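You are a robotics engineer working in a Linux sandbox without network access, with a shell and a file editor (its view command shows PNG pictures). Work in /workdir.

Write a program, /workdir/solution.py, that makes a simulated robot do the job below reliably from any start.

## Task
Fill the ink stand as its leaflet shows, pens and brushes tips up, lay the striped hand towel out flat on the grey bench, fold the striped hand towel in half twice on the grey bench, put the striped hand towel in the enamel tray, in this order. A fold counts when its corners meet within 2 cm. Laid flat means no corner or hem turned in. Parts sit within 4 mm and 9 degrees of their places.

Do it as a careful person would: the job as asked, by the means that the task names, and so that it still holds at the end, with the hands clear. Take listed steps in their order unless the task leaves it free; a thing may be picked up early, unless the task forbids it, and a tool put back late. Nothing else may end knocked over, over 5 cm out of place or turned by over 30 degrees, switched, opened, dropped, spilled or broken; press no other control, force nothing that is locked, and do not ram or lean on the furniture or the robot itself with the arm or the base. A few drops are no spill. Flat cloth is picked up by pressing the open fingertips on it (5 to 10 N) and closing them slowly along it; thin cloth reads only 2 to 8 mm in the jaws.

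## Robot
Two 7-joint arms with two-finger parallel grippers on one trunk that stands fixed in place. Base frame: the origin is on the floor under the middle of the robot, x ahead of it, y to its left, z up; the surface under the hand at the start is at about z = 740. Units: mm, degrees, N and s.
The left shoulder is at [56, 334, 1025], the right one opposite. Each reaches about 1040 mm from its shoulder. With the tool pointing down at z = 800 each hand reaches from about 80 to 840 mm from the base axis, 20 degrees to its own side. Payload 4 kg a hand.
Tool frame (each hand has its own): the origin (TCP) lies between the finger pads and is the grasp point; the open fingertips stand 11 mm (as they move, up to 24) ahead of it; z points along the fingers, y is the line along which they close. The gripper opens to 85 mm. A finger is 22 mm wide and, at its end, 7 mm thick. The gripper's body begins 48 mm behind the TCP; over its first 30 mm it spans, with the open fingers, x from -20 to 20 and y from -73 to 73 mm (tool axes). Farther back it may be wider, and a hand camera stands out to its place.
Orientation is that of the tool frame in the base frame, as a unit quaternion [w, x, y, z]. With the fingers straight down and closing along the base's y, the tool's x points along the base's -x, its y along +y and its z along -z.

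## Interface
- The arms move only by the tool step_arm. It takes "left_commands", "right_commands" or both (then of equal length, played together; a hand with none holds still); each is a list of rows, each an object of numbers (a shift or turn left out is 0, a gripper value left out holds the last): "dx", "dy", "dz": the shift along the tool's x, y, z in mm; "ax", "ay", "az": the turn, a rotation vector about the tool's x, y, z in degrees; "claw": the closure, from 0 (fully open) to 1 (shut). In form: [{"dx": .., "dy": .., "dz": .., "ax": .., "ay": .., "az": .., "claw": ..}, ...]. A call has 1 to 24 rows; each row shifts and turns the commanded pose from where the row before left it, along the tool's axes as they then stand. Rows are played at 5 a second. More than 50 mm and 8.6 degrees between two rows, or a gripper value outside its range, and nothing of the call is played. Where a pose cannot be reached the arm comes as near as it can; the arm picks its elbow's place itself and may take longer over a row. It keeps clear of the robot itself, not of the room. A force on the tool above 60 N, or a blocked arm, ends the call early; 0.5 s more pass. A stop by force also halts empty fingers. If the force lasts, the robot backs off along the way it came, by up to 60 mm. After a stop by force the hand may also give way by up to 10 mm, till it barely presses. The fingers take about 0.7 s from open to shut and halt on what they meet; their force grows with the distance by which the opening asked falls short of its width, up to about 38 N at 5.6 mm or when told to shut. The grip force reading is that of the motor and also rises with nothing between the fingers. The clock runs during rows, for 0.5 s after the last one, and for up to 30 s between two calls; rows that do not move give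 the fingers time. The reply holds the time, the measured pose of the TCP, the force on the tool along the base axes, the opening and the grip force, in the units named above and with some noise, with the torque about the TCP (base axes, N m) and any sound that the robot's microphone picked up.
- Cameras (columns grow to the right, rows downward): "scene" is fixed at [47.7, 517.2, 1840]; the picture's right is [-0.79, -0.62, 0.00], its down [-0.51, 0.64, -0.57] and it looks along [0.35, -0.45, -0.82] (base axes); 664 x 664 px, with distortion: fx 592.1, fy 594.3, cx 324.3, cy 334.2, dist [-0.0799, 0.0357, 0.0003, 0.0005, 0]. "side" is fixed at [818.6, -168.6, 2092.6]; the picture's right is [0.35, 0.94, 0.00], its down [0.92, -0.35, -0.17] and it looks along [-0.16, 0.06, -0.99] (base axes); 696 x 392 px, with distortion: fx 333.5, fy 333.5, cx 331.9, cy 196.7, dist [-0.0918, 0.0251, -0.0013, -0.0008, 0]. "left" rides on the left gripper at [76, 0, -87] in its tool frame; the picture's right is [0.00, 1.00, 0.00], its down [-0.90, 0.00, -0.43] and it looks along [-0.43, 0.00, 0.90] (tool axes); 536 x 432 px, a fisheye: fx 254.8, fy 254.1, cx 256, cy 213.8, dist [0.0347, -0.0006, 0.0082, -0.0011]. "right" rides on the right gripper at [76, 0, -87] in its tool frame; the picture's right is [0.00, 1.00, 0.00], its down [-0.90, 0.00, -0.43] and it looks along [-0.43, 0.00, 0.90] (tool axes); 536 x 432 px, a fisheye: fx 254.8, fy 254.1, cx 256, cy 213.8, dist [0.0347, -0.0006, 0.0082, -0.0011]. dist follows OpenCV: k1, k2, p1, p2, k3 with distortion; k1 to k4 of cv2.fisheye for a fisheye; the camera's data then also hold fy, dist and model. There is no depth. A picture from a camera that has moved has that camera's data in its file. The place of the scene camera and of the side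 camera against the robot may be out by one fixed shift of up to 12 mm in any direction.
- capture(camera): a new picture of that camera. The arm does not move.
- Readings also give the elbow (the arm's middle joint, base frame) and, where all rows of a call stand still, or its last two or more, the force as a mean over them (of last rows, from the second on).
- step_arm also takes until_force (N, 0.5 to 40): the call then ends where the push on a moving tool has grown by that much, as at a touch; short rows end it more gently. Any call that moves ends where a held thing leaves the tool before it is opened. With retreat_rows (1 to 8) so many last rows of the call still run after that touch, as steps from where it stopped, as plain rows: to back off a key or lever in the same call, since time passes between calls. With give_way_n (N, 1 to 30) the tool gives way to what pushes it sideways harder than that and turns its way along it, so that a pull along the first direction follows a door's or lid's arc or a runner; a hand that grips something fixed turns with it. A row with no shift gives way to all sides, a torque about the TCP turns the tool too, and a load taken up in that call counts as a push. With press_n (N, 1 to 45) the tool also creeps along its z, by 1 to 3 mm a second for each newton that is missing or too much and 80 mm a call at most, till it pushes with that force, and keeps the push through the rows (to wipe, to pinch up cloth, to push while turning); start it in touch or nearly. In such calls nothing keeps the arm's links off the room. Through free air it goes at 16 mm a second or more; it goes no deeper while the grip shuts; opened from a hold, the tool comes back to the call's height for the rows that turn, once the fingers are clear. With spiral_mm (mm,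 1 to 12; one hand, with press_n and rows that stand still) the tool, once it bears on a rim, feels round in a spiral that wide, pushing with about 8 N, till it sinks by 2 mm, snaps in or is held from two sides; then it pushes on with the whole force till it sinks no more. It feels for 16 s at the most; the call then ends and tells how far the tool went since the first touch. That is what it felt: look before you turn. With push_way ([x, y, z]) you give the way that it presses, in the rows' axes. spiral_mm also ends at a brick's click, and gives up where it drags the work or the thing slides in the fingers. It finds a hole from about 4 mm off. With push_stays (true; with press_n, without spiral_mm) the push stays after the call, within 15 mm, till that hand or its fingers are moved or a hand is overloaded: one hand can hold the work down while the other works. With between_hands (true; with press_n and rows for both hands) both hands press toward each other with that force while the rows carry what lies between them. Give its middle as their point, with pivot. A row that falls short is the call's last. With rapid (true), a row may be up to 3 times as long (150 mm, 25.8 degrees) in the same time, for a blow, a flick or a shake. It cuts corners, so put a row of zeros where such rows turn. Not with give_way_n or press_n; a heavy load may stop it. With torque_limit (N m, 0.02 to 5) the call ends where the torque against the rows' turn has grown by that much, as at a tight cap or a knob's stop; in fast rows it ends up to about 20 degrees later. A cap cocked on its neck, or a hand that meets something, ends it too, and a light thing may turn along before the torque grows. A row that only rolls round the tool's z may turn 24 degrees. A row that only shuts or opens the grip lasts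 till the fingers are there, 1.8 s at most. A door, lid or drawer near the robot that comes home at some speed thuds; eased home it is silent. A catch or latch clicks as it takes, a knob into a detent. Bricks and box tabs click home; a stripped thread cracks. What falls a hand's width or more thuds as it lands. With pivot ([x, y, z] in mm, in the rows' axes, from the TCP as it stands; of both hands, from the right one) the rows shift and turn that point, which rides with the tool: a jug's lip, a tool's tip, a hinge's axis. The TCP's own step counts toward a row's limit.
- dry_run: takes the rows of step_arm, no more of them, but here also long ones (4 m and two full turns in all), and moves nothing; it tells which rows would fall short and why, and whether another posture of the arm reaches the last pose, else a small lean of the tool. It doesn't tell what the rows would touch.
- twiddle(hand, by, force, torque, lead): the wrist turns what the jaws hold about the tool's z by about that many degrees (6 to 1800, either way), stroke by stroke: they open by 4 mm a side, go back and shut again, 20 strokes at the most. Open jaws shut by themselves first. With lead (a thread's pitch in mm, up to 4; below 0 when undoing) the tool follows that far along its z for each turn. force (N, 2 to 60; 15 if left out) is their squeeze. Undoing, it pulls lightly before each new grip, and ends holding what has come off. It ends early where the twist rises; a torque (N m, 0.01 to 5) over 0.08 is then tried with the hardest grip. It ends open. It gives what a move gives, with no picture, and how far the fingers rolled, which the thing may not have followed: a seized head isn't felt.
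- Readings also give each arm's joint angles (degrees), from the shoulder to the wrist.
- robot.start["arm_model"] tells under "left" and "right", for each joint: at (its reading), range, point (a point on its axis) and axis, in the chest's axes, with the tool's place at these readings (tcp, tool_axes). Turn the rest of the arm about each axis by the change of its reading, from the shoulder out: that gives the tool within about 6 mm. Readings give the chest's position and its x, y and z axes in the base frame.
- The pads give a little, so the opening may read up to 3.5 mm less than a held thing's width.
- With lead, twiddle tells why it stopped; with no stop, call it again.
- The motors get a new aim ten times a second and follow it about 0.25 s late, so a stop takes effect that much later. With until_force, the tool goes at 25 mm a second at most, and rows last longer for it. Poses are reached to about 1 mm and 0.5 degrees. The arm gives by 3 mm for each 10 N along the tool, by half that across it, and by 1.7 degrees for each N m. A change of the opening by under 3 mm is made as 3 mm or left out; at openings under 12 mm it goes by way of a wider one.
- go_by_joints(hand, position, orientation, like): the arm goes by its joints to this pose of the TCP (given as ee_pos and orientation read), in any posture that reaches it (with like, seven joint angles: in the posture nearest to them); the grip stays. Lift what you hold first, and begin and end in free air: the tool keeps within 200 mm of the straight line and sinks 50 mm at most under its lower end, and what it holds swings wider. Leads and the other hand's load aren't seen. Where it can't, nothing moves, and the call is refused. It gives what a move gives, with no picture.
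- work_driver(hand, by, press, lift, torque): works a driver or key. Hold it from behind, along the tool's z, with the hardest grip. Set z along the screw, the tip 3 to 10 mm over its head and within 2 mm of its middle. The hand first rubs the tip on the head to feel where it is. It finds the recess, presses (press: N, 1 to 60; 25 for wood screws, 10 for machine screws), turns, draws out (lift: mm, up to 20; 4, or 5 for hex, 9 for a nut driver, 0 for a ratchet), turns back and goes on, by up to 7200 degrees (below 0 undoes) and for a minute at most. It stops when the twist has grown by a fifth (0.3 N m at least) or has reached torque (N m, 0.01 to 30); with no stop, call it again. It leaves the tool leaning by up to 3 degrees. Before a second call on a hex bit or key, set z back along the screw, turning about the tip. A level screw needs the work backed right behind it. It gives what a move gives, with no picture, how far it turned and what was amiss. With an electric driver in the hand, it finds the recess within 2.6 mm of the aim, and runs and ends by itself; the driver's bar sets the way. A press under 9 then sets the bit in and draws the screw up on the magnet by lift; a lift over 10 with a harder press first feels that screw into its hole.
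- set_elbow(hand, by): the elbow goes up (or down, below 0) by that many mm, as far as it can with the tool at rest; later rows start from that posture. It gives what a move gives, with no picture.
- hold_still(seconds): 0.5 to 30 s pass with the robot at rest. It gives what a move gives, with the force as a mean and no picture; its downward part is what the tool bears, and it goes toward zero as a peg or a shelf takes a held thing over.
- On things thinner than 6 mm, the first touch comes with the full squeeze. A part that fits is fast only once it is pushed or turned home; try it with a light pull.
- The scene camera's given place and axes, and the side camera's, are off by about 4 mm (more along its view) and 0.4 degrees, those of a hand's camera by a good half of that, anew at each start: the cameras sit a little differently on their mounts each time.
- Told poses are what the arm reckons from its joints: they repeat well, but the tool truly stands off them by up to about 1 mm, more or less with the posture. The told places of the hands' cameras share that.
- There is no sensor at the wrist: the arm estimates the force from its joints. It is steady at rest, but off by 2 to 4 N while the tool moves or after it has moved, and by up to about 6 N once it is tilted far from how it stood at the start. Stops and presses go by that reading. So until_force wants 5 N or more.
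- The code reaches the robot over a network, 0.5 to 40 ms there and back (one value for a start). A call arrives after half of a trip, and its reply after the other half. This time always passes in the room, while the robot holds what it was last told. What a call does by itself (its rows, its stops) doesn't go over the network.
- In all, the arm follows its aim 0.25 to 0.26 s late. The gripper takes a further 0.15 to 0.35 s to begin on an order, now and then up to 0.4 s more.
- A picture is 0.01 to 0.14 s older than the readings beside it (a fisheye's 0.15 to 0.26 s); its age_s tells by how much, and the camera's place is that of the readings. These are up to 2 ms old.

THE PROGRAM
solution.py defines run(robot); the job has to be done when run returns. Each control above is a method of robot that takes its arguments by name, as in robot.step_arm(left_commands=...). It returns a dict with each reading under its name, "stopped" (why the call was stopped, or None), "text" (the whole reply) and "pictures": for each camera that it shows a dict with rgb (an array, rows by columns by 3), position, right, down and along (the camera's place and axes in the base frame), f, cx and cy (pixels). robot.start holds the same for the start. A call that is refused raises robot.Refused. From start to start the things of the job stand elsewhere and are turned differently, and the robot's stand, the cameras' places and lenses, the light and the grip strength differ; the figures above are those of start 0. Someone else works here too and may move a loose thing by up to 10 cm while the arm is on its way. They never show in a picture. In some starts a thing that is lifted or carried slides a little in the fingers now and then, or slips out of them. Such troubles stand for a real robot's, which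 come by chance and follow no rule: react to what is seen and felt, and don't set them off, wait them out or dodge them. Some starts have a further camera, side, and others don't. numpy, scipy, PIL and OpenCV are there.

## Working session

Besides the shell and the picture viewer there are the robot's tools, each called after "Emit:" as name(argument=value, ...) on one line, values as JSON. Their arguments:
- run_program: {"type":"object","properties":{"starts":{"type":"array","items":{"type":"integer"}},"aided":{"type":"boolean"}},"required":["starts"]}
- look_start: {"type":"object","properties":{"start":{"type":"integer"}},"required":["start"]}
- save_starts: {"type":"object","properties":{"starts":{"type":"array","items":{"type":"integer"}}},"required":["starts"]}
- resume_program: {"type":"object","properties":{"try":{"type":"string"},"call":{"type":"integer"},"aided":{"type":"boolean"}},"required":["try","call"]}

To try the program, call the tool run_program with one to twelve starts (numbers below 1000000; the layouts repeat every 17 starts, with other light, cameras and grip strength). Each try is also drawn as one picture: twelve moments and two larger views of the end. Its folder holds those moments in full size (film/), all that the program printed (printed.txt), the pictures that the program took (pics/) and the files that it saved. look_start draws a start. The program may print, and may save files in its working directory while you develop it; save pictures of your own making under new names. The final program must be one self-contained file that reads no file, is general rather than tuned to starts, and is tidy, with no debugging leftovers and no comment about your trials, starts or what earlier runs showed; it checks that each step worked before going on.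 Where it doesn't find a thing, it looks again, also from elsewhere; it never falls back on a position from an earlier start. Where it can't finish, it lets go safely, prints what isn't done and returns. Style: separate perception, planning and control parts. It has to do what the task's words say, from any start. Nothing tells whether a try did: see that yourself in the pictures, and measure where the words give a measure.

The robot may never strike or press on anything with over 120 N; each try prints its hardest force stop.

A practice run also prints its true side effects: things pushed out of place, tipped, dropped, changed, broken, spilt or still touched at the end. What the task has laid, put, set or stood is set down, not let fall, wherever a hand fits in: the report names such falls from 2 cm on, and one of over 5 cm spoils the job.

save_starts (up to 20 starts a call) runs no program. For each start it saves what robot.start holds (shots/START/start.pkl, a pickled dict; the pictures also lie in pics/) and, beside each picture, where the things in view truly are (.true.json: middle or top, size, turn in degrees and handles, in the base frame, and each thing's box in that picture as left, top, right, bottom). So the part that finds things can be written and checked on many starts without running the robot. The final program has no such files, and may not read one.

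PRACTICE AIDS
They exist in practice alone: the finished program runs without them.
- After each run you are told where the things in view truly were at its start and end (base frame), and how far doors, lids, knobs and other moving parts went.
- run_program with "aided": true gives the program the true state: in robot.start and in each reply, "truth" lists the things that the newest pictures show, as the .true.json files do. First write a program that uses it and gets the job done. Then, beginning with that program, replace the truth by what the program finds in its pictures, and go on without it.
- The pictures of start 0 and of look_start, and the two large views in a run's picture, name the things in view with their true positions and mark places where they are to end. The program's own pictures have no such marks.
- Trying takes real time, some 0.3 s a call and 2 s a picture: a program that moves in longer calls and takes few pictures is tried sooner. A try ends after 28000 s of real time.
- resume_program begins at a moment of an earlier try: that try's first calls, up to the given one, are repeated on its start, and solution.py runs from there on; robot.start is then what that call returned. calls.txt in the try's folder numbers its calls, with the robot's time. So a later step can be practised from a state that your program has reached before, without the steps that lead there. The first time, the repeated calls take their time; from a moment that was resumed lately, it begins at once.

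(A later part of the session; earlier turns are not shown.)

```bash
cd /workdir && ls && wc -l src/*.py solution.py && cat mk.sh && cat src/y6*.py
```

```text
__pycache__
cs.py
ed.py
k1.py
k10.py
k2.py
k3.py
k4.py
k5.py
k6.py
k7.py
k8.py
k9.py
lg.sh
mk.sh
mont.py
pics
runs
sel.sh
shots
sm.sh
solution.py
src
src_034
src_046
src_048
start0
sv.py
sv2.py
sv3.py
sv4.py
t1.py
t2.py
t3.py
t4.py
t5.py
t6.py
t7.py
tl.py
v
var.txt
   102 src/a_head.py
   202 src/b1_view.py
   435 src/b2_things.py
   111 src/b3_scene.py
   252 src/b4_towel.py
   128 src/c0_arm.py
   313 src/c1_plan.py
   279 src/c2_towel.py
    20 src/cam.py
   106 src/d_hands.py
   121 src/e1_work.py
   281 src/e2_stand.py
   445 src/e3_towel.py
    27 src/e4_job.py
    15 src/kin.py
    36 src/x1.py
    21 src/x2.py
    30 src/x3.py
    24 src/x4.py
    23 src/x5.py
    25 src/x6.py
    29 src/y1.py
     9 src/y2.py
     6 src/y3.py
    14 src/y4.py
    27 src/y5.py
    10 src/y6.py
   100 src/z_log.py
  2912 solution.py
  6103 total
#!/bin/bash
cd /workdir; o="src/a_head.py $(ls src/[bc][0-9]*.py) src/d_hands.py $(ls src/e[0-9]*.py)"; for f in "$@"; do o="$o src/$f.py"; done; cat $o > solution.py; python3 -m py_compile solution.py
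LIMIT=1000
def run(robot):
    global SPY
    SPY=robot=Spy(robot); W=robot.worker=Worker(robot); filler=StandFiller(W); W.survey()
    for name,step in (('STAND',filler.run),('TOWEL',lambda:put_towel_away(W)),('CHECK',filler.fill),('PARK',W.stand_back)):
        try: step(); log('*',name,'DONE t%.0f'%SPY.last['t'])
        except Unfinished as e: log('*',name,'UNFINISHED',e)
        except TimeoutError: log('* LIMIT'); break
        except Exception:
            import traceback; log('* CRASH', traceback.format_exc())
```

```bash
cd /workdir && cat src/a_head.py src/e1_work.py src/e4_job.py src/z_log.py
```

```text
"""Fill the ink stand, then flatten the towel, fold it twice and put it in the tray.

The file has four parts: geometry, perception (pictures to poses), planning (poses to
hand poses) and control (the arms, and the steps of the job with their checks).
Units are mm, degrees and N, in the robot's base frame.
"""
from dataclasses import dataclass, field

import cv2
import numpy as np
from scipy import ndimage
from scipy.optimize import least_squares, minimize
from scipy.spatial.transform import Rotation

# --------------------------------------------------------------------------------------
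# Geometry
# --------------------------------------------------------------------------------------

BENCH_Z = 740.0
HANDS = ("left", "right")
SIDE = {"left": 1.0, "right": -1.0}
CAMERA_MOUNT = np.array([76.0, 0.0, -87.0])
FINGER_REACH = 24.0
UP = np.array([0.0, 0.0, 1.0])


def unit(vector):
    vector = np.asarray(vector, float)
    return vector / (np.linalg.norm(vector) + 1e-12)


def heading(vector):
    return float(np.degrees(np.arctan2(vector[1], vector[0])))


def angle_between(a, b):
    return float(np.degrees(np.arccos(np.clip(unit(a) @ unit(b), -1.0, 1.0))))


def way(angle):
    """The level unit vector with this heading."""
    return np.array([np.cos(np.radians(angle)), np.sin(np.radians(angle))])


def wrap(angle, period=360.0, middle=0.0):
    return (angle - middle + period / 2) % period - period / 2 + middle


def turn(vector):
    """The matrix of a rotation vector given in degrees."""
    return Rotation.from_rotvec(vector, degrees=True).as_matrix()


def turn_z(angle):
    return turn([0.0, 0.0, angle])


def at(xy, z):
    return np.array([xy[0], xy[1], z], float)


def distance(a, b):
    """Level distance between two points."""
    return float(np.hypot(a[0] - b[0], a[1] - b[1]))


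def tool_axes(facing, lean=(0.0, 0.0)):
    """Tool axes with the camera at heading `facing` and the wrist leaning towards `lean`."""
    return turn([-lean[1], lean[0], 0.0]) @ turn_z(facing) @ np.diag([1.0, -1.0, -1.0])


def facing_and_lean(hand, axes):
    """The inverse of tool_axes, with the facing inside the range of that hand's wrist."""
    back = -axes[:, 2]
    lean = unit(back[:2]) * np.degrees(np.arccos(np.clip(back[2], -1.0, 1.0)))
    facing = heading(turn([lean[1], -lean[0], 0.0]) @ axes[:, 0])
    return np.array([wrap(facing, middle=-45.0 * SIDE[hand]), *lean])


@dataclass
class Pose:
    """A frame: of a tool, or of a thing."""
    point: np.ndarray
    axes: np.ndarray

    def place(self, local):
        return np.asarray(local, float) @ self.axes.T + self.point

    def local(self, points):
        return (np.asarray(points, float) - self.point) @ self.axes

    def shifted(self, shift):
        return Pose(self.point + np.asarray(shift, float), self.axes)

    def at_height(self, z):
        return Pose(at(self.point, z), self.axes)

    @property
    def yaw(self):
        return heading(self.axes[:, 0])


class Unfinished(Exception):
    """A step of the job could not be done."""


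class Worker:
    """Looking and moving about over the bench, for all steps of the job."""

    PARKED = {"left": Pose(np.array([380.0, 490.0, 1080.0]), tool_axes(-20.0)),
              "right": Pose(np.array([420.0, -390.0, 1080.0]), tool_axes(15.0))}

    def __init__(self, robot):
        self.hands = Hands(robot)
        self.mount_error = {hand: np.zeros(6) for hand in HANDS}
        self.bench_tone = {hand: None for hand in HANDS}
        self.scene = None

    def look(self, hand):
        """A picture is a little older than its readings, so the arm first comes to rest."""
        hands = self.hands
        hands.rest()
        view = View(hands.picture(hand), hands.pose(hand), hands.opening(hand), self.mount_error[hand], self.bench_tone[hand])
        if self.bench_tone[hand] is None:
            self.bench_tone[hand] = view.bench_tone
        return view

    def reach(self, hand, goal, relief, load=None, opening=None, then=()):
        """Go up as far as the things on the way ask for, across, and down; tell whether the hand arrived.

        Where that, or the poses to come in `then`, would strain the arm, it crosses by its joints into a better posture.
        """
        hands, arm = self.hands, self.hands.arms[hand]
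        points = hand_points(85.0) if load is None else np.vstack([hand_points(40.0), load])
        for higher in (0.0, 110.0, None):
            start = hands.aim[hand]
            level = crossing_level(hand, start, goal, relief, points)
            crossing = [pose.at_height(level) for pose in (start, goal) if pose.point[2] < level]
            strain = arm.strain(hands.joints(hand), path_through(hand, [start, *crossing, goal, *then]), relief.wall)
            if strain <= 0.0:
                return hands.move(hand, *crossing, goal, opening=opening) is None
            swing = None if higher is None else swing_route(arm, hands.joints(hand), start, [goal, *then], level + higher, relief, points)
            note("strain", hand, strain, swing and swing.strain, swing and swing.joints)
            if swing is None or swing.strain > strain - 2.0:
                break
            if swing.leaving.point[2] > start.point[2] + 1.0:
                hands.move(hand, swing.leaving)
            if hands.swing(hand, swing.arrival, swing.joints):
                return hands.move(hand, goal, opening=opening) is None
        if strain > 18.0 or crossing and hands.move(hand, *crossing, opening=opening):
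            return False
        return hands.move(hand, goal, opening=opening) is None

    def make_way_for(self, hand, relief):
        other = "left" if hand == "right" else "right"
        if np.linalg.norm(self.hands.aim[other].point - self.PARKED[other].point) > 20.0:
            self.reach(other, self.PARKED[other], relief)

    def travel(self, hand, goal, relief, load=None, opening=None, then=()):
        """Move one hand with the other out of its way."""
        self.make_way_for(hand, relief)
        return self.reach(hand, goal, relief, load, opening, then)

    def look_down(self, hand, point, height, relief, **options):
        pose = viewpoint(hand, relief, point, height, **options)
        if pose is None:
            return None
        load = options.get("load")
        return self.look(hand) if self.travel(hand, pose, relief, load, opening=85.0 if load is None else None) else None

    def survey(self, aside=0.0):
        """Look over the whole bench from three places; `aside` shifts them for another try."""
        relief = Relief(self.scene)
        left, right, middle = (camera_above(hand, (x + 0.4 * aside, y + aside), 440.0, 0.0, 15.0)
                               for hand, x, y in (("left", 480.0, 280.0), ("right", 480.0, -350.0), ("right", 490.0, -70.0)))
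        self.reach("right", right, relief, opening=85.0)
        self.reach("left", left, relief, opening=85.0)
        views = [self.look("left"), self.look("right")]
        self.travel("right", middle, relief)
        views.append(self.look("right"))
        self.scene = read_scene(views, self.scene)

    def pinch(self, tools, opening, inward=None, grip=0.0):
        """Press the open fingertips on the cloth and close them slowly, with a level shift `inward` for each hand; tell whether all hold it.

        A ridge of several layers is closed on only as far as `grip`: squeezed harder, its inner layers are pushed out.
        """
        hands = self.hands
        hands.follow({hand: [tool] for hand, tool in tools.items()}, until_force=10.0)
        hands.stay(tools, 5, press_n=9.0)
        last = grip + 10.7 if grip else 0.0
        shares = np.linspace(0.0, 1.0, int((opening - last) / 6.1) + 2)[1:]
        openings = [*(opening + (last - opening) * shares), *[grip] * (grip > 0.0)]
        paths = {hand: [hands.aim[hand].shifted(at(inward[hand], 0.0) * (1.0 - width / opening) if inward else 0.0) for width in openings] for hand in tools}
        hands.play(paths, openings, press_n=9.0)
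        if not grip and max(hands.opening(hand) for hand in tools) > 4.5:
            hands.stay(tools, 4, opening=0.0, press_n=3.0)
        hands.follow({hand: [hands.aim[hand].shifted(UP * 12.0)] for hand in tools})
        hands.forget_press(tools)
        return all(self.has_cloth(hand, grip) for hand in tools)

    def has_cloth(self, hand, grip=0.0):
        return grip + 0.5 < self.hands.opening(hand) < 30.0

    def unpinch(self, names, opening):
        """The reverse of a pinch, from just above the ground: the fingertips spread the ridge out again."""
        hands = self.hands
        hands.follow({hand: [hands.aim[hand].shifted(-UP * 14.0)] for hand in names}, until_force=7.0)
        hands.stay(names, 3, press_n=7.0)
        openings = np.linspace(16.0, opening, int(opening / 8.0))
        hands.play({hand: [hands.aim[hand]] * len(openings) for hand in names}, openings, press_n=7.0)
        hands.follow({hand: [hands.aim[hand].shifted(UP * 50.0)] for hand in names})
        hands.forget_press(names)

    def stand_back(self):
        """Leave both hands open and clear of everything; what one still holds is first lowered till it rests."""
        hands = self.hands
        for hand in HANDS:
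            if 0.5 < hands.opening(hand) < 45.0 and hands.grip_force(hand) > 2.5:
                hands.move(hand, hands.aim[hand].at_height(BENCH_Z + 20.0), until_force=6.0)
                hands.stay([hand], 3, opening=hands.opening(hand) + 15.0)
        for hand in HANDS:
            self.reach(hand, self.PARKED[hand], Relief(self.scene))


def put_towel_away(worker):
    """Lay the towel out, fold it and put it in the tray. After a fold that went wrong it is laid out anew."""
    work = TowelWork(worker)
    for _ in range(5):
        if Folder(work).run(Spreader(work).run()):
            return
        note("again")
        work.give_up_holds()
    raise Unfinished("the towel does not lie folded in the tray")


def run(robot):
    worker = Worker(robot)
    filler = StandFiller(worker)
    steps = [("fill the ink stand", filler.run),
             ("lay out the towel, fold it twice and put it in the tray", lambda: put_towel_away(worker)),
             ("see that the ink stand is still filled", filler.fill)]
    try:
        worker.survey()
        while steps:
            steps[0][1]()
            del steps[0]
    except (Unfinished, robot.Refused) as trouble:
        print(f"Stopped, {trouble}. Not done: " + "; ".join(name for name, _ in steps) + ".")
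    worker.stand_back()
import sys as _sys, os as _os, re as _re, pickle as _pickle, time as _time
np.set_printoptions(precision=1, suppress=True, linewidth=220)
_logf = open('log.txt', 'w', buffering=1)
_print = print
def log(*a): _print(*a, file=_logf)
try: RUN, START = [int(a) for a in _re.findall(r'\d+', _os.path.basename(_os.getcwd()))[:2]]
except Exception: RUN = START = 0
LIMIT = 700
class Spy:
    def __init__(s, robot):
        if 'arm_model' not in robot.start: robot.start.update({k: v for k, v in _pickle.load(open('/workdir/shots/%d/start.pkl' % (START % 17), 'rb')).items() if k in ('arm_model',)})
        s.r = robot; s.start = robot.start; s.Refused = robot.Refused; s.n = 0; s.T = {}; s.last = robot.start; s.note(robot.start); s.t0 = _time.time()
    def note(s, o):
        for t in o.get('truth') or []: s.T[t['name']] = t
    def step_arm(s, **k):
        if s.last['t'] - s.start['t'] > LIMIT: raise TimeoutError('limit')
        o = s.r.step_arm(**k); s.n += 1; s.note(o); s.last = o
        opt = {a: (np.round(np.asarray(b, float), 2).tolist()) for a, b in k.items() if not a.endswith('_commands')}
        for h in HANDS:
            if h + '_commands' in k:
                ex = [l[:110] for l in o['text'].split('\n') if ('out of reach' in l or 'first touch' in l or 'sound' in l or 'short' in l or 'clear of' in l)]
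                el = o[h + '_elbow']; s.wall = s.T['grey bench']['top'][1] - 590 if 'grey bench' in s.T else -9999
                if 'passed its' in (o['stopped'] or '') or 'block' in (o['stopped'] or ''): ex.append('STOP %s %s %s' % (np.array(o[h + '_joint angles']), el, o['stopped']))
                if el[2] < 1000 or el[1] < s.wall + 130: ex.append('ELBOW %s' % el)
                log('  #%d t%.0f %s' % (s.n, o['t'], h[0].upper()), len(k[h + '_commands']), np.array(o[h + '_ee_pos']), 'w%.1f g%.0f' % (o[h + '_gripper_width'], o[h + '_grasp_force']), 'F', np.array(o[h + '_wrist_force']), opt or '', (o['stopped'] or '')[8:90], *ex)
        return o
    def capture(s, camera):
        o = s.r.capture(camera=camera); s.n += 1; s.note(o)
        rec = {k: v for k, v in s.last.items() if k.endswith(('_pos', '_orientation', '_width', 'angles'))}
        rec['truth'] = o.get('truth'); rec['tag'] = _sys._getframe(3).f_code.co_name + '<' + _sys._getframe(4).f_code.co_name; W = getattr(s, 'worker', None)
        if W and camera in HANDS: rec['mount'] = W.mount_error[camera]; rec['bench'] = W.bench_tone[camera]
        _pickle.dump(rec, open('cap%03d.pkl' % s.n, 'wb'))
        log('  #%d cap' % s.n, camera, rec['tag'], 'wall %.0f' % (_time.time() - s.t0))
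        return o
    def __getattr__(s, n):
        f = getattr(s.r, n)
        def g(**k):
            try: o = f(**k)
            except s.Refused as e: log('* REFUSED', n, str(e)[:300]); raise
            s.n += 1; s.note(o); s.last = {**s.last, **o}
            if n != 'hold_still': log('  #%d t%.0f' % (s.n, o.get('t', 0)), n, k.get('hand'), np.array(k.get('like', [])), np.array(o.get('%s_joint angles' % k.get('hand'), [])), o.get('stopped'))
            return o
        return g

def note(what, *a):
    T = SPY.T; out = []; part = None
    if sys_caller() in ('TowelWork', 'Spreader', 'Folder'): return towel_note(what, *a)
    for x in a:
        if isinstance(x, Part): part = x; out.append(x.colour)
        elif isinstance(x, Pose):
            t = T.get(part.name if part else 'ink stand')
            c = x.place(UP * part.shape.height / 2) if part else x.point - UP * 13
            out.append('%s yaw %.1f tilt %.0f' % (c, x.yaw, tilt_of(x)))
            if t: out.append('ERR %s %.1f' % (c - t['centre'], wrap(x.yaw - t['yaw'], 90)))
        elif isinstance(x, np.ndarray): out.append(np.array2string(x, precision=2))
        elif isinstance(x, float): out.append('%.2f' % x)
        else: out.append(x)
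    if what == 'examine': out.append('c%.2f' % getattr(fit_part, 'miss', 0))
    if part and what in ('touch', 'spiral', 'seated', 'not seated', 'sight') and part.name in T and 'ink stand' in T:
        t, st = T[part.name], T['ink stand']; F = level_frame(st['centre'], SEAT_Z + part.shape.height / 2, st['yaw'] + 90)
        out.append('TRUE off %s yaw %d tilt %d stand %s %s' % (F.local(t['centre']) - at(part.seat, 0), t['yaw'] - st['yaw'], t['tilt'], st['centre'][:2], st['yaw']))
    log('*', what, *out)

def sys_caller(): return type(_sys._getframe(2).f_locals.get('self')).__name__
def towel_note(what, *a):
    t = SPY.T.get('striped hand towel', {}); c = np.array(t.get('own_corners', np.zeros((4, 3))), float); out = []
    for x in a:
        if isinstance(x, Cloth):
            out.append('area %.2f' % (x.area / TOWEL_LENGTH / TOWEL_WIDTH)); cl = x
        elif isinstance(x, list) and x and isinstance(x[0], Corner):
            for k in x[:5]:
                d = np.linalg.norm(c[:, :2] - k.point, axis=1); i = d.argmin()
                if k.score > 0.4: out.append('%s%.2f h%.0f f%.0f %s' % ('S' if k.striped else 'C', k.score, k.height, k.free, 'c%d:%.0f' % (i, d[i]) if d[i] < 25 else 'FALSE'))
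        elif isinstance(x, Pose): out.append('%s %.1f' % (x.point[:2], x.yaw))
        elif isinstance(x, float): out.append('%.1f' % x)
        elif what == 'open' and isinstance(x, list): out.append(' '.join(''.join('+' if q > 0 else '-' for q in k) for k in x))
        else: out.append(x)
    if what in ('inspect', 'fold seen', 'trail'):
        im = draw_cloth(cl, a[2] if what == 'inspect' else [], c); cv2.imwrite('i%03d.jpg' % SPY.n, im[..., ::-1])
    if what.startswith('fold'): out.append('meet %s' % np.array([np.linalg.norm(c[i] - c[j]) for i, j in ((0, 3), (1, 2), (0, 1), (2, 3), (0, 2), (1, 3))]).astype(int))
    if what in ('open', 'slid') or what == 'fold plan': out.append('diag %d' % (np.linalg.norm(c[0] - c[2]) - np.linalg.norm(c[1] - c[3])))
    if what.startswith('fold s') or what == 'fold dragged': out.append('y %s' % c[:, 1].astype(int))
    if what in ('released', 'slid') or what.startswith('fold'): out.append('x %s' % (c[:, 0] - SPY.worker.scene.front).astype(int))
    if what == 'took':
        for h in a[0]:
            d = np.linalg.norm(c - tip_of(SPY.worker.hands.pose(h)), axis=1); out.append('%s->c%d:%.0f' % (h[0], d.argmin(), d.min()))
    log('*', '#%d t%.0f' % (SPY.n, SPY.last['t']), what, *out, '| open', t.get('lies_open'), 'top %.0f' % (t.get('top_z', 0) - 740), 'z', (c[:, 2] - 740).astype(int))
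def draw_cloth(C, corners, truth):
    t = C.plan.tones; g = t[..., 0] - (t[..., 1] + t[..., 2]) / 3
    im = np.ascontiguousarray(np.uint8(np.clip(np.exp(np.stack([g + t[..., 1], g, g + t[..., 2]], -1)) * 125, 0, 255))); P = C.plan; q = lambda p: tuple(int(round(a)) for a in P.cells(p))
    for p in C.outline()[::3]: im[q(p)[1], q(p)[0]] = (255, 255, 0)
    corners = [c for c in corners if c.score > 0.4]
    for c in corners:
        col = (255, 0, 0) if c.striped else (0, 200, 0)
        cv2.line(im, q(c.point), q(c.point + c.long * 40), col, 1); cv2.line(im, q(c.point), q(c.point + c.short * 20), col, 1)
    for i, p in enumerate(truth): cv2.circle(im, q(C.view.on_level(C.view.project(np.array(p)), P.z)), 5, [(255, 0, 0), (0, 160, 0), (255, 0, 255), (0, 0, 0)][i], 2)
    im = np.ascontiguousarray(im[::-1, ::-1]); H, W = im.shape[:2]
    for c in corners: u, v = q(c.point); cv2.putText(im, '%d h%d' % (c.score * 100, c.height), (W - u + 5, H - v - 5), 0, 0.55, (255, 255, 0), 1)
    im = np.ascontiguousarray(im[40:-40, 60:-60]); cv2.putText(im, '%d #%d' % (START, SPY.n), (5, 20), 0, 0.7, (255, 255, 255), 2)
    return im
```

```bash
cd /workdir && cat src/e3_towel.py
```

```text
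class TowelWork:
    """Looking at the towel and taking hold of it, for the three steps that handle it."""

    def __init__(self, worker):
        self.worker, self.hands = worker, worker.hands
        self.holds, self.misses = {}, 0
        worker.survey()
        self.settle()

    @property
    def scene(self):
        return self.worker.scene

    def settle(self):
        """Choose where the towel is to lie, from the latest survey."""
        self.solid = Relief(self.scene, towel=False)
        self.place = flat_place(self.solid, self.scene)
        self.edge = level_frame((self.scene.front, self.place.point[1]), BENCH_Z, 0.0)

    def find(self):
        """The towel and its free corners. Where it does not show, the whole bench is looked over again."""
        for aside in (0.0, 45.0, -45.0, 0.0):
            middle = self.scene.towel_middle()
            if middle is not None:
                cloth, corners = self.inspect("right", middle if distance(middle, self.place.point) > 70.0 else self.place.point[:2])
                if cloth.area > 0.15 * TOWEL_LENGTH * TOWEL_WIDTH:
                    return cloth, corners
            if self.scene.tray is not None:
                self.fetch_from_tray()
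            self.worker.survey(aside)
            self.settle()
        raise Unfinished("the towel was not found on the bench")

    def look_down(self, point):
        return self.worker.look_down("right", point, 345.0, Relief(self.scene), facing=0.0, tilts=(8.0, 20.0)) or self.worker.look("right")

    def look_in_tray(self):
        middle = self.scene.tray.point
        return Cloth(self.look_down(middle), self.scene, middle[:2], TRAY_FLOOR + 8.0, tray=True)

    def fetch_from_tray(self):
        """If the towel lies in the tray, lift it back onto the bench."""
        def route(hold):
            return [hold.tool.shifted(UP * 150.0), *raise_route(hold, self.place, hold.tool)]

        cloth, tray = self.look_in_tray(), self.scene.tray
        spots = cloth.plan.xy[cloth.stripes() & cloth.plan.inside(footprint(tray, TRAY_SIZE - 90.0))]
        if len(spots) > 200:
            holds = self.plain_holds("right", spots[np.linalg.norm(spots - spots.mean(0), axis=1).argmin()])
            if holds and self.take(holds, route):
                self.carry(route)
            self.give_up_holds()

    def inspect(self, hand, middle):
        """The towel and its free corners, from two looks."""
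        cloths = []
        if not self.holds:
            self.worker.make_way_for(hand, Relief(self.scene))
        for aside in (70.0, -20.0):
            pose = viewpoint(hand, self.solid, middle + [0.0, aside * SIDE[hand]], 345.0, 0.0, tilts=(8.0, 20.0))
            if pose is not None:
                self.worker.reach(hand, pose, Relief(self.scene), opening=85.0)
            cloths.append(Cloth(self.worker.look(hand), self.scene, middle))
        corners = [seen_twice(first, second, corner) for first, second in zip(cloths, cloths[::-1]) for corner in first.corners()]
        corners.sort(key=lambda corner: -corner.score)
        corners = [corner for index, corner in enumerate(corners) if all(distance(corner.point, other.point) > 15.0 for other in corners[:index])]
        self.scene.towel_seen(cloths[-1])
        note("inspect", hand, cloths[-1], corners)
        return cloths[-1], corners

    def easiest(self, holds, route_for):
        """Of several holds for one hand, the one that strains the arm least on the route to come."""
        def strain(hold):
            path = path_through(hold.hand, [hold.tool, hold.tool, *route_for(hold)])
            return max(-2.0, self.hands.arms[hold.hand].best_posture(self.hands.joints(hold.hand), path, self.solid.wall)[1])

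        return min(holds, key=strain) if len(holds) > 1 else holds[0]

    def choose(self, choices, route_for):
        """The easiest hold at the first place that has any; where pinches keep missing, at the next places in turn."""
        choices = [holds for holds in choices if holds]
        return self.easiest(choices[self.misses // 2 % len(choices)], route_for) if choices else None

    def corner_holds(self, hand, corner):
        return corner_holds(hand, corner, self.solid, self.scene, other_way=self.misses % 2 == 1)

    def plain_holds(self, hand, point):
        return plain_holds(hand, point, self.solid, self.scene)

    def holding(self, hand):
        return hand in self.holds and self.worker.has_cloth(hand)

    def take(self, holds, route_for):
        """Pinch the towel with one hand or both; tell whether all have hold."""
        hands, relief = self.hands, Relief(self.scene)
        if len(holds) == 1 and not self.holds:
            self.worker.make_way_for(holds[0].hand, relief)
        for hold in sorted(holds, key=lambda hold: hold.hand != "right"):
            above = hold.tool.shifted(UP * (35.0 if hold.corner else 75.0))
            if not self.worker.reach(hold.hand, above, relief, opening=hold.opening, then=[hold.tool, *route_for(hold)]):
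                self.misses += 2
                return False
        held = self.worker.pinch({hold.hand: hold.tool for hold in holds}, holds[0].opening, {hold.hand: hold.shift for hold in holds}, holds[0].grip)
        self.holds.update({hold.hand: hold for hold in holds})
        self.misses = 0 if held else self.misses + 1
        note("took", {hold.hand: (hands.opening(hold.hand), hold.corner and (hold.corner.free, kind_of(hold.corner)[1] * SIDE[hold.hand])) for hold in holds})
        return held

    def carry(self, route_for, step=25.0, **options):
        """Take every holding hand along its route; tell whether they all got there with the towel."""
        stopped = self.hands.follow({hand: route_for(hold) for hand, hold in self.holds.items()}, step=step, **options)
        self.scene.towel_moved(self.place)
        return stopped is None and all(map(self.holding, self.holds))

    def shake(self, swing):
        """Loosen the folds of the hanging towel."""
        aim = dict(self.hands.aim)
        return self.carry(lambda hold: [aim[hold.hand].shifted(np.multiply(swing, share)) for share in (1, -1, 1, -1, 1, -1, 0, 0)], 140.0, rapid=True)

    def let_go(self, *hands):
        if hands:
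            self.hands.stay(hands, 2, opening=30.0)
            self.hands.follow({hand: [self.hands.aim[hand].shifted(UP * 60.0 - self.hands.aim[hand].axes[:, 2] * 30.0)] for hand in hands}, step=25.0)
        for hand in hands:
            del self.holds[hand]

    def spread_ridge(self, hands, opening):
        if hands:
            self.worker.unpinch(hands, opening)
        for hand in hands:
            del self.holds[hand]

    def give_up_holds(self):
        """Whatever still hangs from the hands is first laid in the middle of its place."""
        hands, place = self.hands, self.place
        for _ in range(3):
            self.let_go(*[hand for hand in self.holds if not self.holding(hand)])
            tips = [tip_of(hands.aim[hand]) for hand in self.holds]
            if all(tip[2] < BENCH_Z + 30.0 and tip[0] > self.scene.front + 10.0 for tip in tips):
                break
            if len(tips) == 2:
                span = distance(*tips) - 15.0
                self.carry(lambda hold: [*diagonal_route(hold, place, span, True), hold.pose(place, 100.0, span / 2, 20.0)])
                continue
            self.worker.make_way_for(next(iter(self.holds)), Relief(self.scene))
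            drawn_out = tips[0][2] < BENCH_Z + 70.0 and tips[0][0] > self.scene.front + 30.0
            self.carry(lambda hold: ([] if drawn_out else raise_route(hold, place, hands.aim[hold.hand]) + draw_route(hold, place))
                       + [hold.pose(place, 20.0, 150.0, 18.0, (10.0, 0.0))])
        self.let_go(*self.holds)


class Spreader:
    """The second step: find the two corners of a long hem, let the towel hang from them and lay it out."""

    def __init__(self, work):
        self.work, self.hands = work, work.hands

    def run(self):
        """The frame of the towel once it lies flat on the bench."""
        work, tried, laid_anew, pair = self.work, [], 0, None
        for _ in range(36):
            cloth, corners = work.find()
            frame, found = open_frame(cloth, corners)
            note("open", frame, list(found), frame and cloth.shear(frame))
            if frame is not None:
                flat = lies_flat(cloth, frame, found, 16.0 if laid_anew < 2 else 26.0)
                if self.touch_up(cloth, frame, found, flat, tried):
                    continue
                if flat:
                    return frame
                corners = hem_to_lay_anew(frame, found, better=laid_anew % 2 == 0)
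                laid_anew += 1
            tried = []
            corners = [corner for corner in corners if corner.score > 0.55 and corner.height < 16.0]
            pair = self.long_pair(corners) if frame is not None or pair is None else None
            if pair is None:
                self.work_from_one_corner(cloth, corners)
            elif work.take(pair, self.spread_route):
                span = self.stretch()
                if span is not None and not self.lay_over_edge(span):
                    self.lay_drawn_out(span)
            work.give_up_holds()
        raise Unfinished("the towel is not laid out flat")

    def touch_up(self, cloth, frame, found, flat, tried):
        """Do one thing that the open towel needs and that is not yet among those `tried`; tell whether there was any."""
        work = self.work
        outline, wanted = (footprint(each, (TOWEL_WIDTH, TOWEL_LENGTH)) for each in (frame, work.place))
        off = np.linalg.norm(outline - wanted, axis=1).max()
        turned_in = [side for side in SIDES if side not in found and side not in tried]
        if tried.count("slide") < 3 and off < 170.0 and (outline[:, 0].min() < work.scene.front + 2.0 or off > (45.0 if flat else 25.0)):
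            tried.append("slide")
            self.slide(frame, work.place.shifted([3.0, 0.0, 0.0]))
        elif turned_in and len(found) > 1 and cloth.area > 0.9 * TOWEL_LENGTH * TOWEL_WIDTH:
            tried.append(turned_in[0])
            self.sweep_out(frame, *turned_in[0])
        elif len(found) > 2 and abs(cloth.shear(frame)) > 0.6 and "square" not in tried:
            tried.append("square")
            self.pull_square(frame, cloth.shear(frame))
        else:
            return False
        return True

    def spread_route(self, hold):
        return [hang_pose(hold, self.work.place, LONG_SPAN), *edge_route(hold, self.work.edge, LONG_SPAN)]

    def long_pair(self, corners):
        """Holds for both hands on two corners whose long hems point at each other."""
        work, pairs = self.work, []
        for left in corners:
            for right in corners:
                across = left.point - right.point
                skew = max(angle_between(right.long, across), angle_between(left.long, -across))
                if left.striped != right.striped and 160.0 < np.linalg.norm(across) < TOWEL_LENGTH + 12.0 and across[1] > 0.5 * abs(across[0]) and skew < 60.0:
                    pairs.append((0.01 * skew - left.score - right.score, left, right))
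        for _, left, right in sorted(pairs, key=lambda pair: pair[0]):
            holds = [work.corner_holds(hand, corner) for hand, corner in zip(HANDS, (left, right))]
            if all(holds):
                pair = [work.easiest(choices, self.spread_route) for choices in holds]
                if hands_apart(pair[0].tool, pair[1].tool) > 35.0:
                    return pair
        return None

    def work_from_one_corner(self, cloth, corners):
        """The right hand keeps one corner while the left tries others. Drawn out, the towel ends in a corner;
        stretched between those two and laid down, it shows the other two."""
        work, place = self.work, self.work.place

        def route(hold):
            return raise_route(hold, place, hold.tool) + draw_route(hold, place) + self.spread_route(hold)

        choices = [work.corner_holds("right", corner) for corner in sorted(corners, key=lambda corner: -corner_merit(corner))]
        anchor = work.choose(choices + [work.plain_holds("right", point) for point in cloth.tips()], route)
        if anchor is None or not work.take([anchor], route) or not self.draw_out() or self.hands.opening("right") > 4.5:
            return
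        diagonal_end = None
        for _ in range(4):
            second = self.second_hold(anchor, diagonal_end, *work.inspect("left", place.point[:2]))
            if second is None:
                return
            if not work.take([second], self.spread_route):
                work.let_go(*work.holds.keys() & {"left"})
                continue
            span = self.stretch()
            if span is None or self.lay_over_edge(span):
                return
            if span < LONG_SPAN - 55.0:
                work.let_go("left")
                diagonal_end, laid = None, self.draw_out()
            else:
                laid = self.lay_drawn_out(span)
                diagonal_end = tip_of(self.hands.aim["left"]) if span > LONG_SPAN + 35.0 else None
                work.let_go("left")
            if not laid:
                return

    def draw_out(self):
        """Let the towel hang from the right hand, shake it and trail it out on the bench; tell whether the hand still has it."""
        work = self.work
        work.worker.make_way_for("right", Relief(work.scene))
        return (work.carry(lambda hold: raise_route(hold, work.place, self.hands.aim["right"]), 30.0) and work.shake([0.0, 45.0, 40.0])
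                and work.carry(lambda hold: draw_route(hold, work.place), 30.0))

    def second_hold(self, anchor, diagonal_end, cloth, corners):
        """A hold for the left hand on the other corner of the held hem, or else on the far end of the towel."""
        work, held = self.work, self.hands.aim["right"]
        corners, tips = second_places(anchor.corner, tip_of(held), diagonal_end, corners, cloth.tips())
        choices = [work.corner_holds("left", corner) for corner in corners] + [work.plain_holds("left", point) for point in tips]
        return work.choose([[hold for hold in holds if hands_apart(hold.tool, held) > 35.0] for holds in choices], self.spread_route)

    def stretch(self):
        """Lift the towel, pull it taut and shake it; the span between the hands, or None."""
        work, hands, place = self.work, self.hands, self.work.place
        span = np.clip(distance(hands.aim["left"].point, hands.aim["right"].point) - 25.0, 235.0, 370.0)
        if not work.carry(lambda hold: [hang_pose(hold, place, span)]):
            return None
        hands.rest()
        work.carry(lambda hold: [hang_pose(hold, place, 435.0)], 5.0, until_force=6.0)
        span = distance(tip_of(hands.pose("left")), tip_of(hands.pose("right"))) - 6.0
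        note("stretched", span)
        if all(map(work.holding, HANDS)) and work.carry(lambda hold: [hang_pose(hold, place, span - 35.0)]) and work.shake([50.0, 0.0, 35.0]):
            note("shaken")
            return span
        return None

    def lay_over_edge(self, span):
        """If the hands hold a long hem, lay the towel out; tell whether they did.

        A pinched hem stays turned in. Let go over the bench's edge it falls open; the towel is slid back later.
        """
        work = self.work
        if not -55.0 < span - LONG_SPAN < 35.0 or not work.carry(lambda hold: edge_route(hold, work.edge, span)[:-1]):
            return False
        if not self.trails_open() or not work.carry(lambda hold: edge_route(hold, work.edge, span)[-1:]):
            return False
        self.hands.stay(HANDS, 4, opening=34.0)
        self.hands.follow({hand: [self.hands.aim[hand].shifted(UP * 50.0)] for hand in HANDS}, step=20.0)
        work.holds.clear()
        note("released")
        return True

    def lay_drawn_out(self, span):
        """Lay down what the hands hold so that the other corners show, the one next to the right hand's on top."""
        work, corner = self.work, self.work.holds["right"].corner
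        away = corner is None or kind_of(corner)[1] < 0
        return work.carry(lambda hold: [hang_pose(hold, work.place, span - 10.0), *diagonal_route(hold, work.place, span, away)])

    def trails_open(self):
        """Whether the whole lower hem trails far behind the hands, so that the towel will stay on the bench when let go."""
        for hand in HANDS:
            tip = tip_of(self.hands.aim[hand])[:2]
            cloth = Cloth(self.work.worker.look(hand), self.work.scene, tip + [60.0, -100.0 * SIDE[hand]])
            wide = cloth.covered(tip + grid([50.0, 75.0, 100.0], -SIDE[hand] * np.array([35.0, 90.0, 150.0]))) > 0.9
            note("trail", hand, cloth, wide, [int(cloth.plan.xy[:, 0, 0][cloth.mask[:, int(cloth.plan.cells(tip - [0, SIDE[hand] * y])[0])]].max(initial=0) - tip[0]) for y in (35, 90, 150)])
            if not wide:
                return False
        return True

    def drag(self, moves):
        """Press the closed fingertips of both hands on the towel and move each from a start to a goal."""
        work, hands = self.work, self.hands
        poses = {hand: sliding_poses(hand, *moves[hand], facing_and_lean(hand, hands.aim[hand].axes)[0], work.solid) for hand in HANDS}
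        for hand in HANDS[::-1]:
            if poses[hand] is None or not work.worker.reach(hand, poses[hand][0].shifted(UP * 25.0), work.solid, opening=0.0, then=poses[hand]):
                return
        hands.follow({hand: poses[hand][:1] for hand in HANDS}, until_force=8.0)
        hands.stay(HANDS, 4, press_n=6.0)
        hands.follow({hand: [hands.aim[hand].shifted(end.point - start.point)] for hand, (start, end) in poses.items()}, step=10.0, press_n=6.0)
        hands.follow({hand: [hands.aim[hand].shifted(UP * 40.0)] for hand in HANDS}, step=20.0)
        hands.forget_press(HANDS)
        note("slid")

    def slide(self, frame, goal):
        """Draw the open towel by its far corners from one frame to another."""
        self.drag({hand: [corner_of(each, 1, SIDE[hand]).inside(48.0, 45.0) for each in (frame, goal)] for hand in HANDS})

    def pull_square(self, frame, shear):
        """Draw the ends of the shorter diagonal apart: the halves of a sheared towel would miss each other."""
        ends = {hand: corner_of(frame, -np.sign(shear) * SIDE[hand], SIDE[hand]).inside(40.0, 30.0) for hand in HANDS}
        pull = 4.0 + 3.6 * min(abs(shear), 4.0)
        self.drag({hand: [end, end + unit(end - frame.point[:2]) * pull] for hand, end in ends.items()})

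    def sweep_out(self, frame, x, y):
        """One hand pins the towel while the other strokes outward just above it, to turn back a corner that lies on top."""
        work, hands = self.work, self.hands
        hand, other = HANDS if y > 0 else HANDS[::-1]
        pin = frame.place([0.0, -y * (TOWEL_LENGTH / 2 - 60.0), 0.0])
        poses = {other: sliding_poses(other, pin, pin, 0.0, work.solid), hand: sweeping_poses(hand, corner_of(frame, x, y), 0.0, work.solid)}
        for each in HANDS[::-1]:
            if poses[each] is None or not work.worker.reach(each, poses[each][0].shifted(UP * 25.0), work.solid, opening=0.0, then=poses[each]):
                return
        for each in (other, hand):
            hands.move(each, poses[each][0].shifted(-UP * 8.0), until_force=7.0)
        start, end = (pose.at_height(hands.pose(hand).point[2] + 2.0) for pose in poses[hand])
        hands.move(hand, start, end, step=10.0)
        hands.follow({each: [hands.aim[each].shifted(UP * 40.0)] for each in HANDS}, step=20.0)
        note("swept")


class Folder:
    """The last two steps. A fold is made by lifting the towel at its middle line and laying it down again."""

    def __init__(self, work):
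        self.work, self.hands = work, work.hands

    def run(self, flat):
        """Tell whether the towel lies in the tray, folded twice."""
        solid = self.work.solid
        crease, span = level_frame(flat.point, BENCH_Z, flat.yaw + 90.0), TOWEL_WIDTH - 2 * HEM_OFFSET
        half = self.fold(crease, crease_holds(crease, span, HEM_OPENING, 0.0, solid), span, TOWEL_LENGTH / 2, 63.0)
        if half is None or not half.measures((TOWEL_WIDTH, TOWEL_LENGTH / 2), (15.0, 12.0)):
            return False
        span = TOWEL_LENGTH / 2 - HEM_OFFSET - CREASE_OFFSET
        crease = level_frame(half.frame.place([half.depth / 2 - CREASE_OFFSET - span / 2, 0.0, 0.0]), BENCH_Z, half.frame.yaw + 90.0)
        packet = self.fold(crease, crease_holds(crease, span, 50.0, TWO_LAYER_GRIP, solid), span, TOWEL_WIDTH / 2, 50.0)
        return packet is not None and packet.measures((TOWEL_LENGTH / 2, TOWEL_WIDTH / 2), (16.0, 17.0)) and self.put_in_tray(packet)

    def fold(self, crease, holds, span, depth, sink):
        """The hands turn the towel in the air, so that it ends with the new crease away from the robot. Return its outline, or None."""
        work, edge = self.work, self.work.edge
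        plan = best_drape([Drape(crease, edge.shifted([depth + ahead, 0.0, 0.0]), span - 2.0, depth - 14.0, lean, edge, sink)
                           for lean in (40.0, 34.0, 28.0, 22.0, 15.0) for ahead in (6.0, -6.0)], holds, work.solid)
        note("fold plan", [hold.tilt for hold in holds], plan.lean, plan.end, plan.spare(holds, work.solid))
        if not self.take_all_layers(holds, plan.route):
            return None
        if not any(work.carry(plan.lift_route, step) for step in (20.0, 8.0)) or not work.carry(plan.lay_route, 20.0):
            return None
        note("fold laid", plan.lean)
        self.hands.stay(HANDS, 2, opening=plan.OPENING)
        self.hands.follow({hand: plan.retreat(hold) for hand, hold in work.holds.items()}, step=15.0)
        work.holds.clear()
        return self.outline(plan.end.place([10.0 - depth / 2, 0.0, 0.0]))

    def take_all_layers(self, holds, route_for):
        """A pinch that reads too thin is spread out and made anew."""
        work, opening = self.work, holds[0].opening
        for _ in range(5):
            if work.take(holds, route_for):
                return True
            if any(hold.hand not in work.holds for hold in holds):
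                break
            holds = [hold for hold in holds if not work.worker.has_cloth(hold.hand, hold.grip)]
            work.spread_ridge([hold.hand for hold in holds], opening)
        work.spread_ridge(list(work.holds), opening)
        return False

    def outline(self, middle):
        """The folded towel as it lies about `middle`."""
        cloth = Cloth(self.work.look_down(middle), self.work.scene, middle[:2], BENCH_Z + 5.0)
        self.work.scene.towel_seen(cloth)
        folded = Folded.of(cloth)
        note("fold seen", cloth, folded and folded.frame, folded and folded.breadth, folded and folded.depth, folded and 100 * folded.filled)
        return folded

    def look_at_tray(self):
        """Update the tray's frame from a look at it, or else from a survey."""
        work = self.work
        for aside in (0.0, 45.0, -45.0):
            tray = work.scene.tray
            if tray is not None:
                tray = find_tray(Plan.around([work.look_down(tray.point)], tray.point, 250.0, BENCH_Z + 20.0, 2.0))
            if tray is not None:
                work.scene.tray = tray
                return
            work.worker.survey(aside)
        if work.scene.tray is None:
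            raise Unfinished("the enamel tray was not found")

    def put_in_tray(self, packet):
        """The folded towel is pinched at one end and drawn into the tray."""
        work = self.work
        self.look_at_tray()
        tray, start = work.scene.tray, leading_end(packet)
        hold = Hold("right", trailing_pose(start, 0.0, 12.0), RIDGE_OPENING, np.zeros(2), grip=FOUR_LAYER_GRIP)
        routes = tray_routes(start, tray)
        route = next((route for route in routes if all(reachable("right", pose, 135.0) for pose in route)), routes[-1])
        if not self.take_all_layers([hold], lambda _: route) or not work.carry(lambda _: route, 15.0):
            return False
        note("fold dragged")
        work.spread_ridge(["right"], RIDGE_OPENING)
        work.scene.towel = None
        cloth = work.look_in_tray()
        note("fold seen", cloth, "in tray", tray, lies_in_tray(cloth, tray))
        return lies_in_tray(cloth, tray)
```

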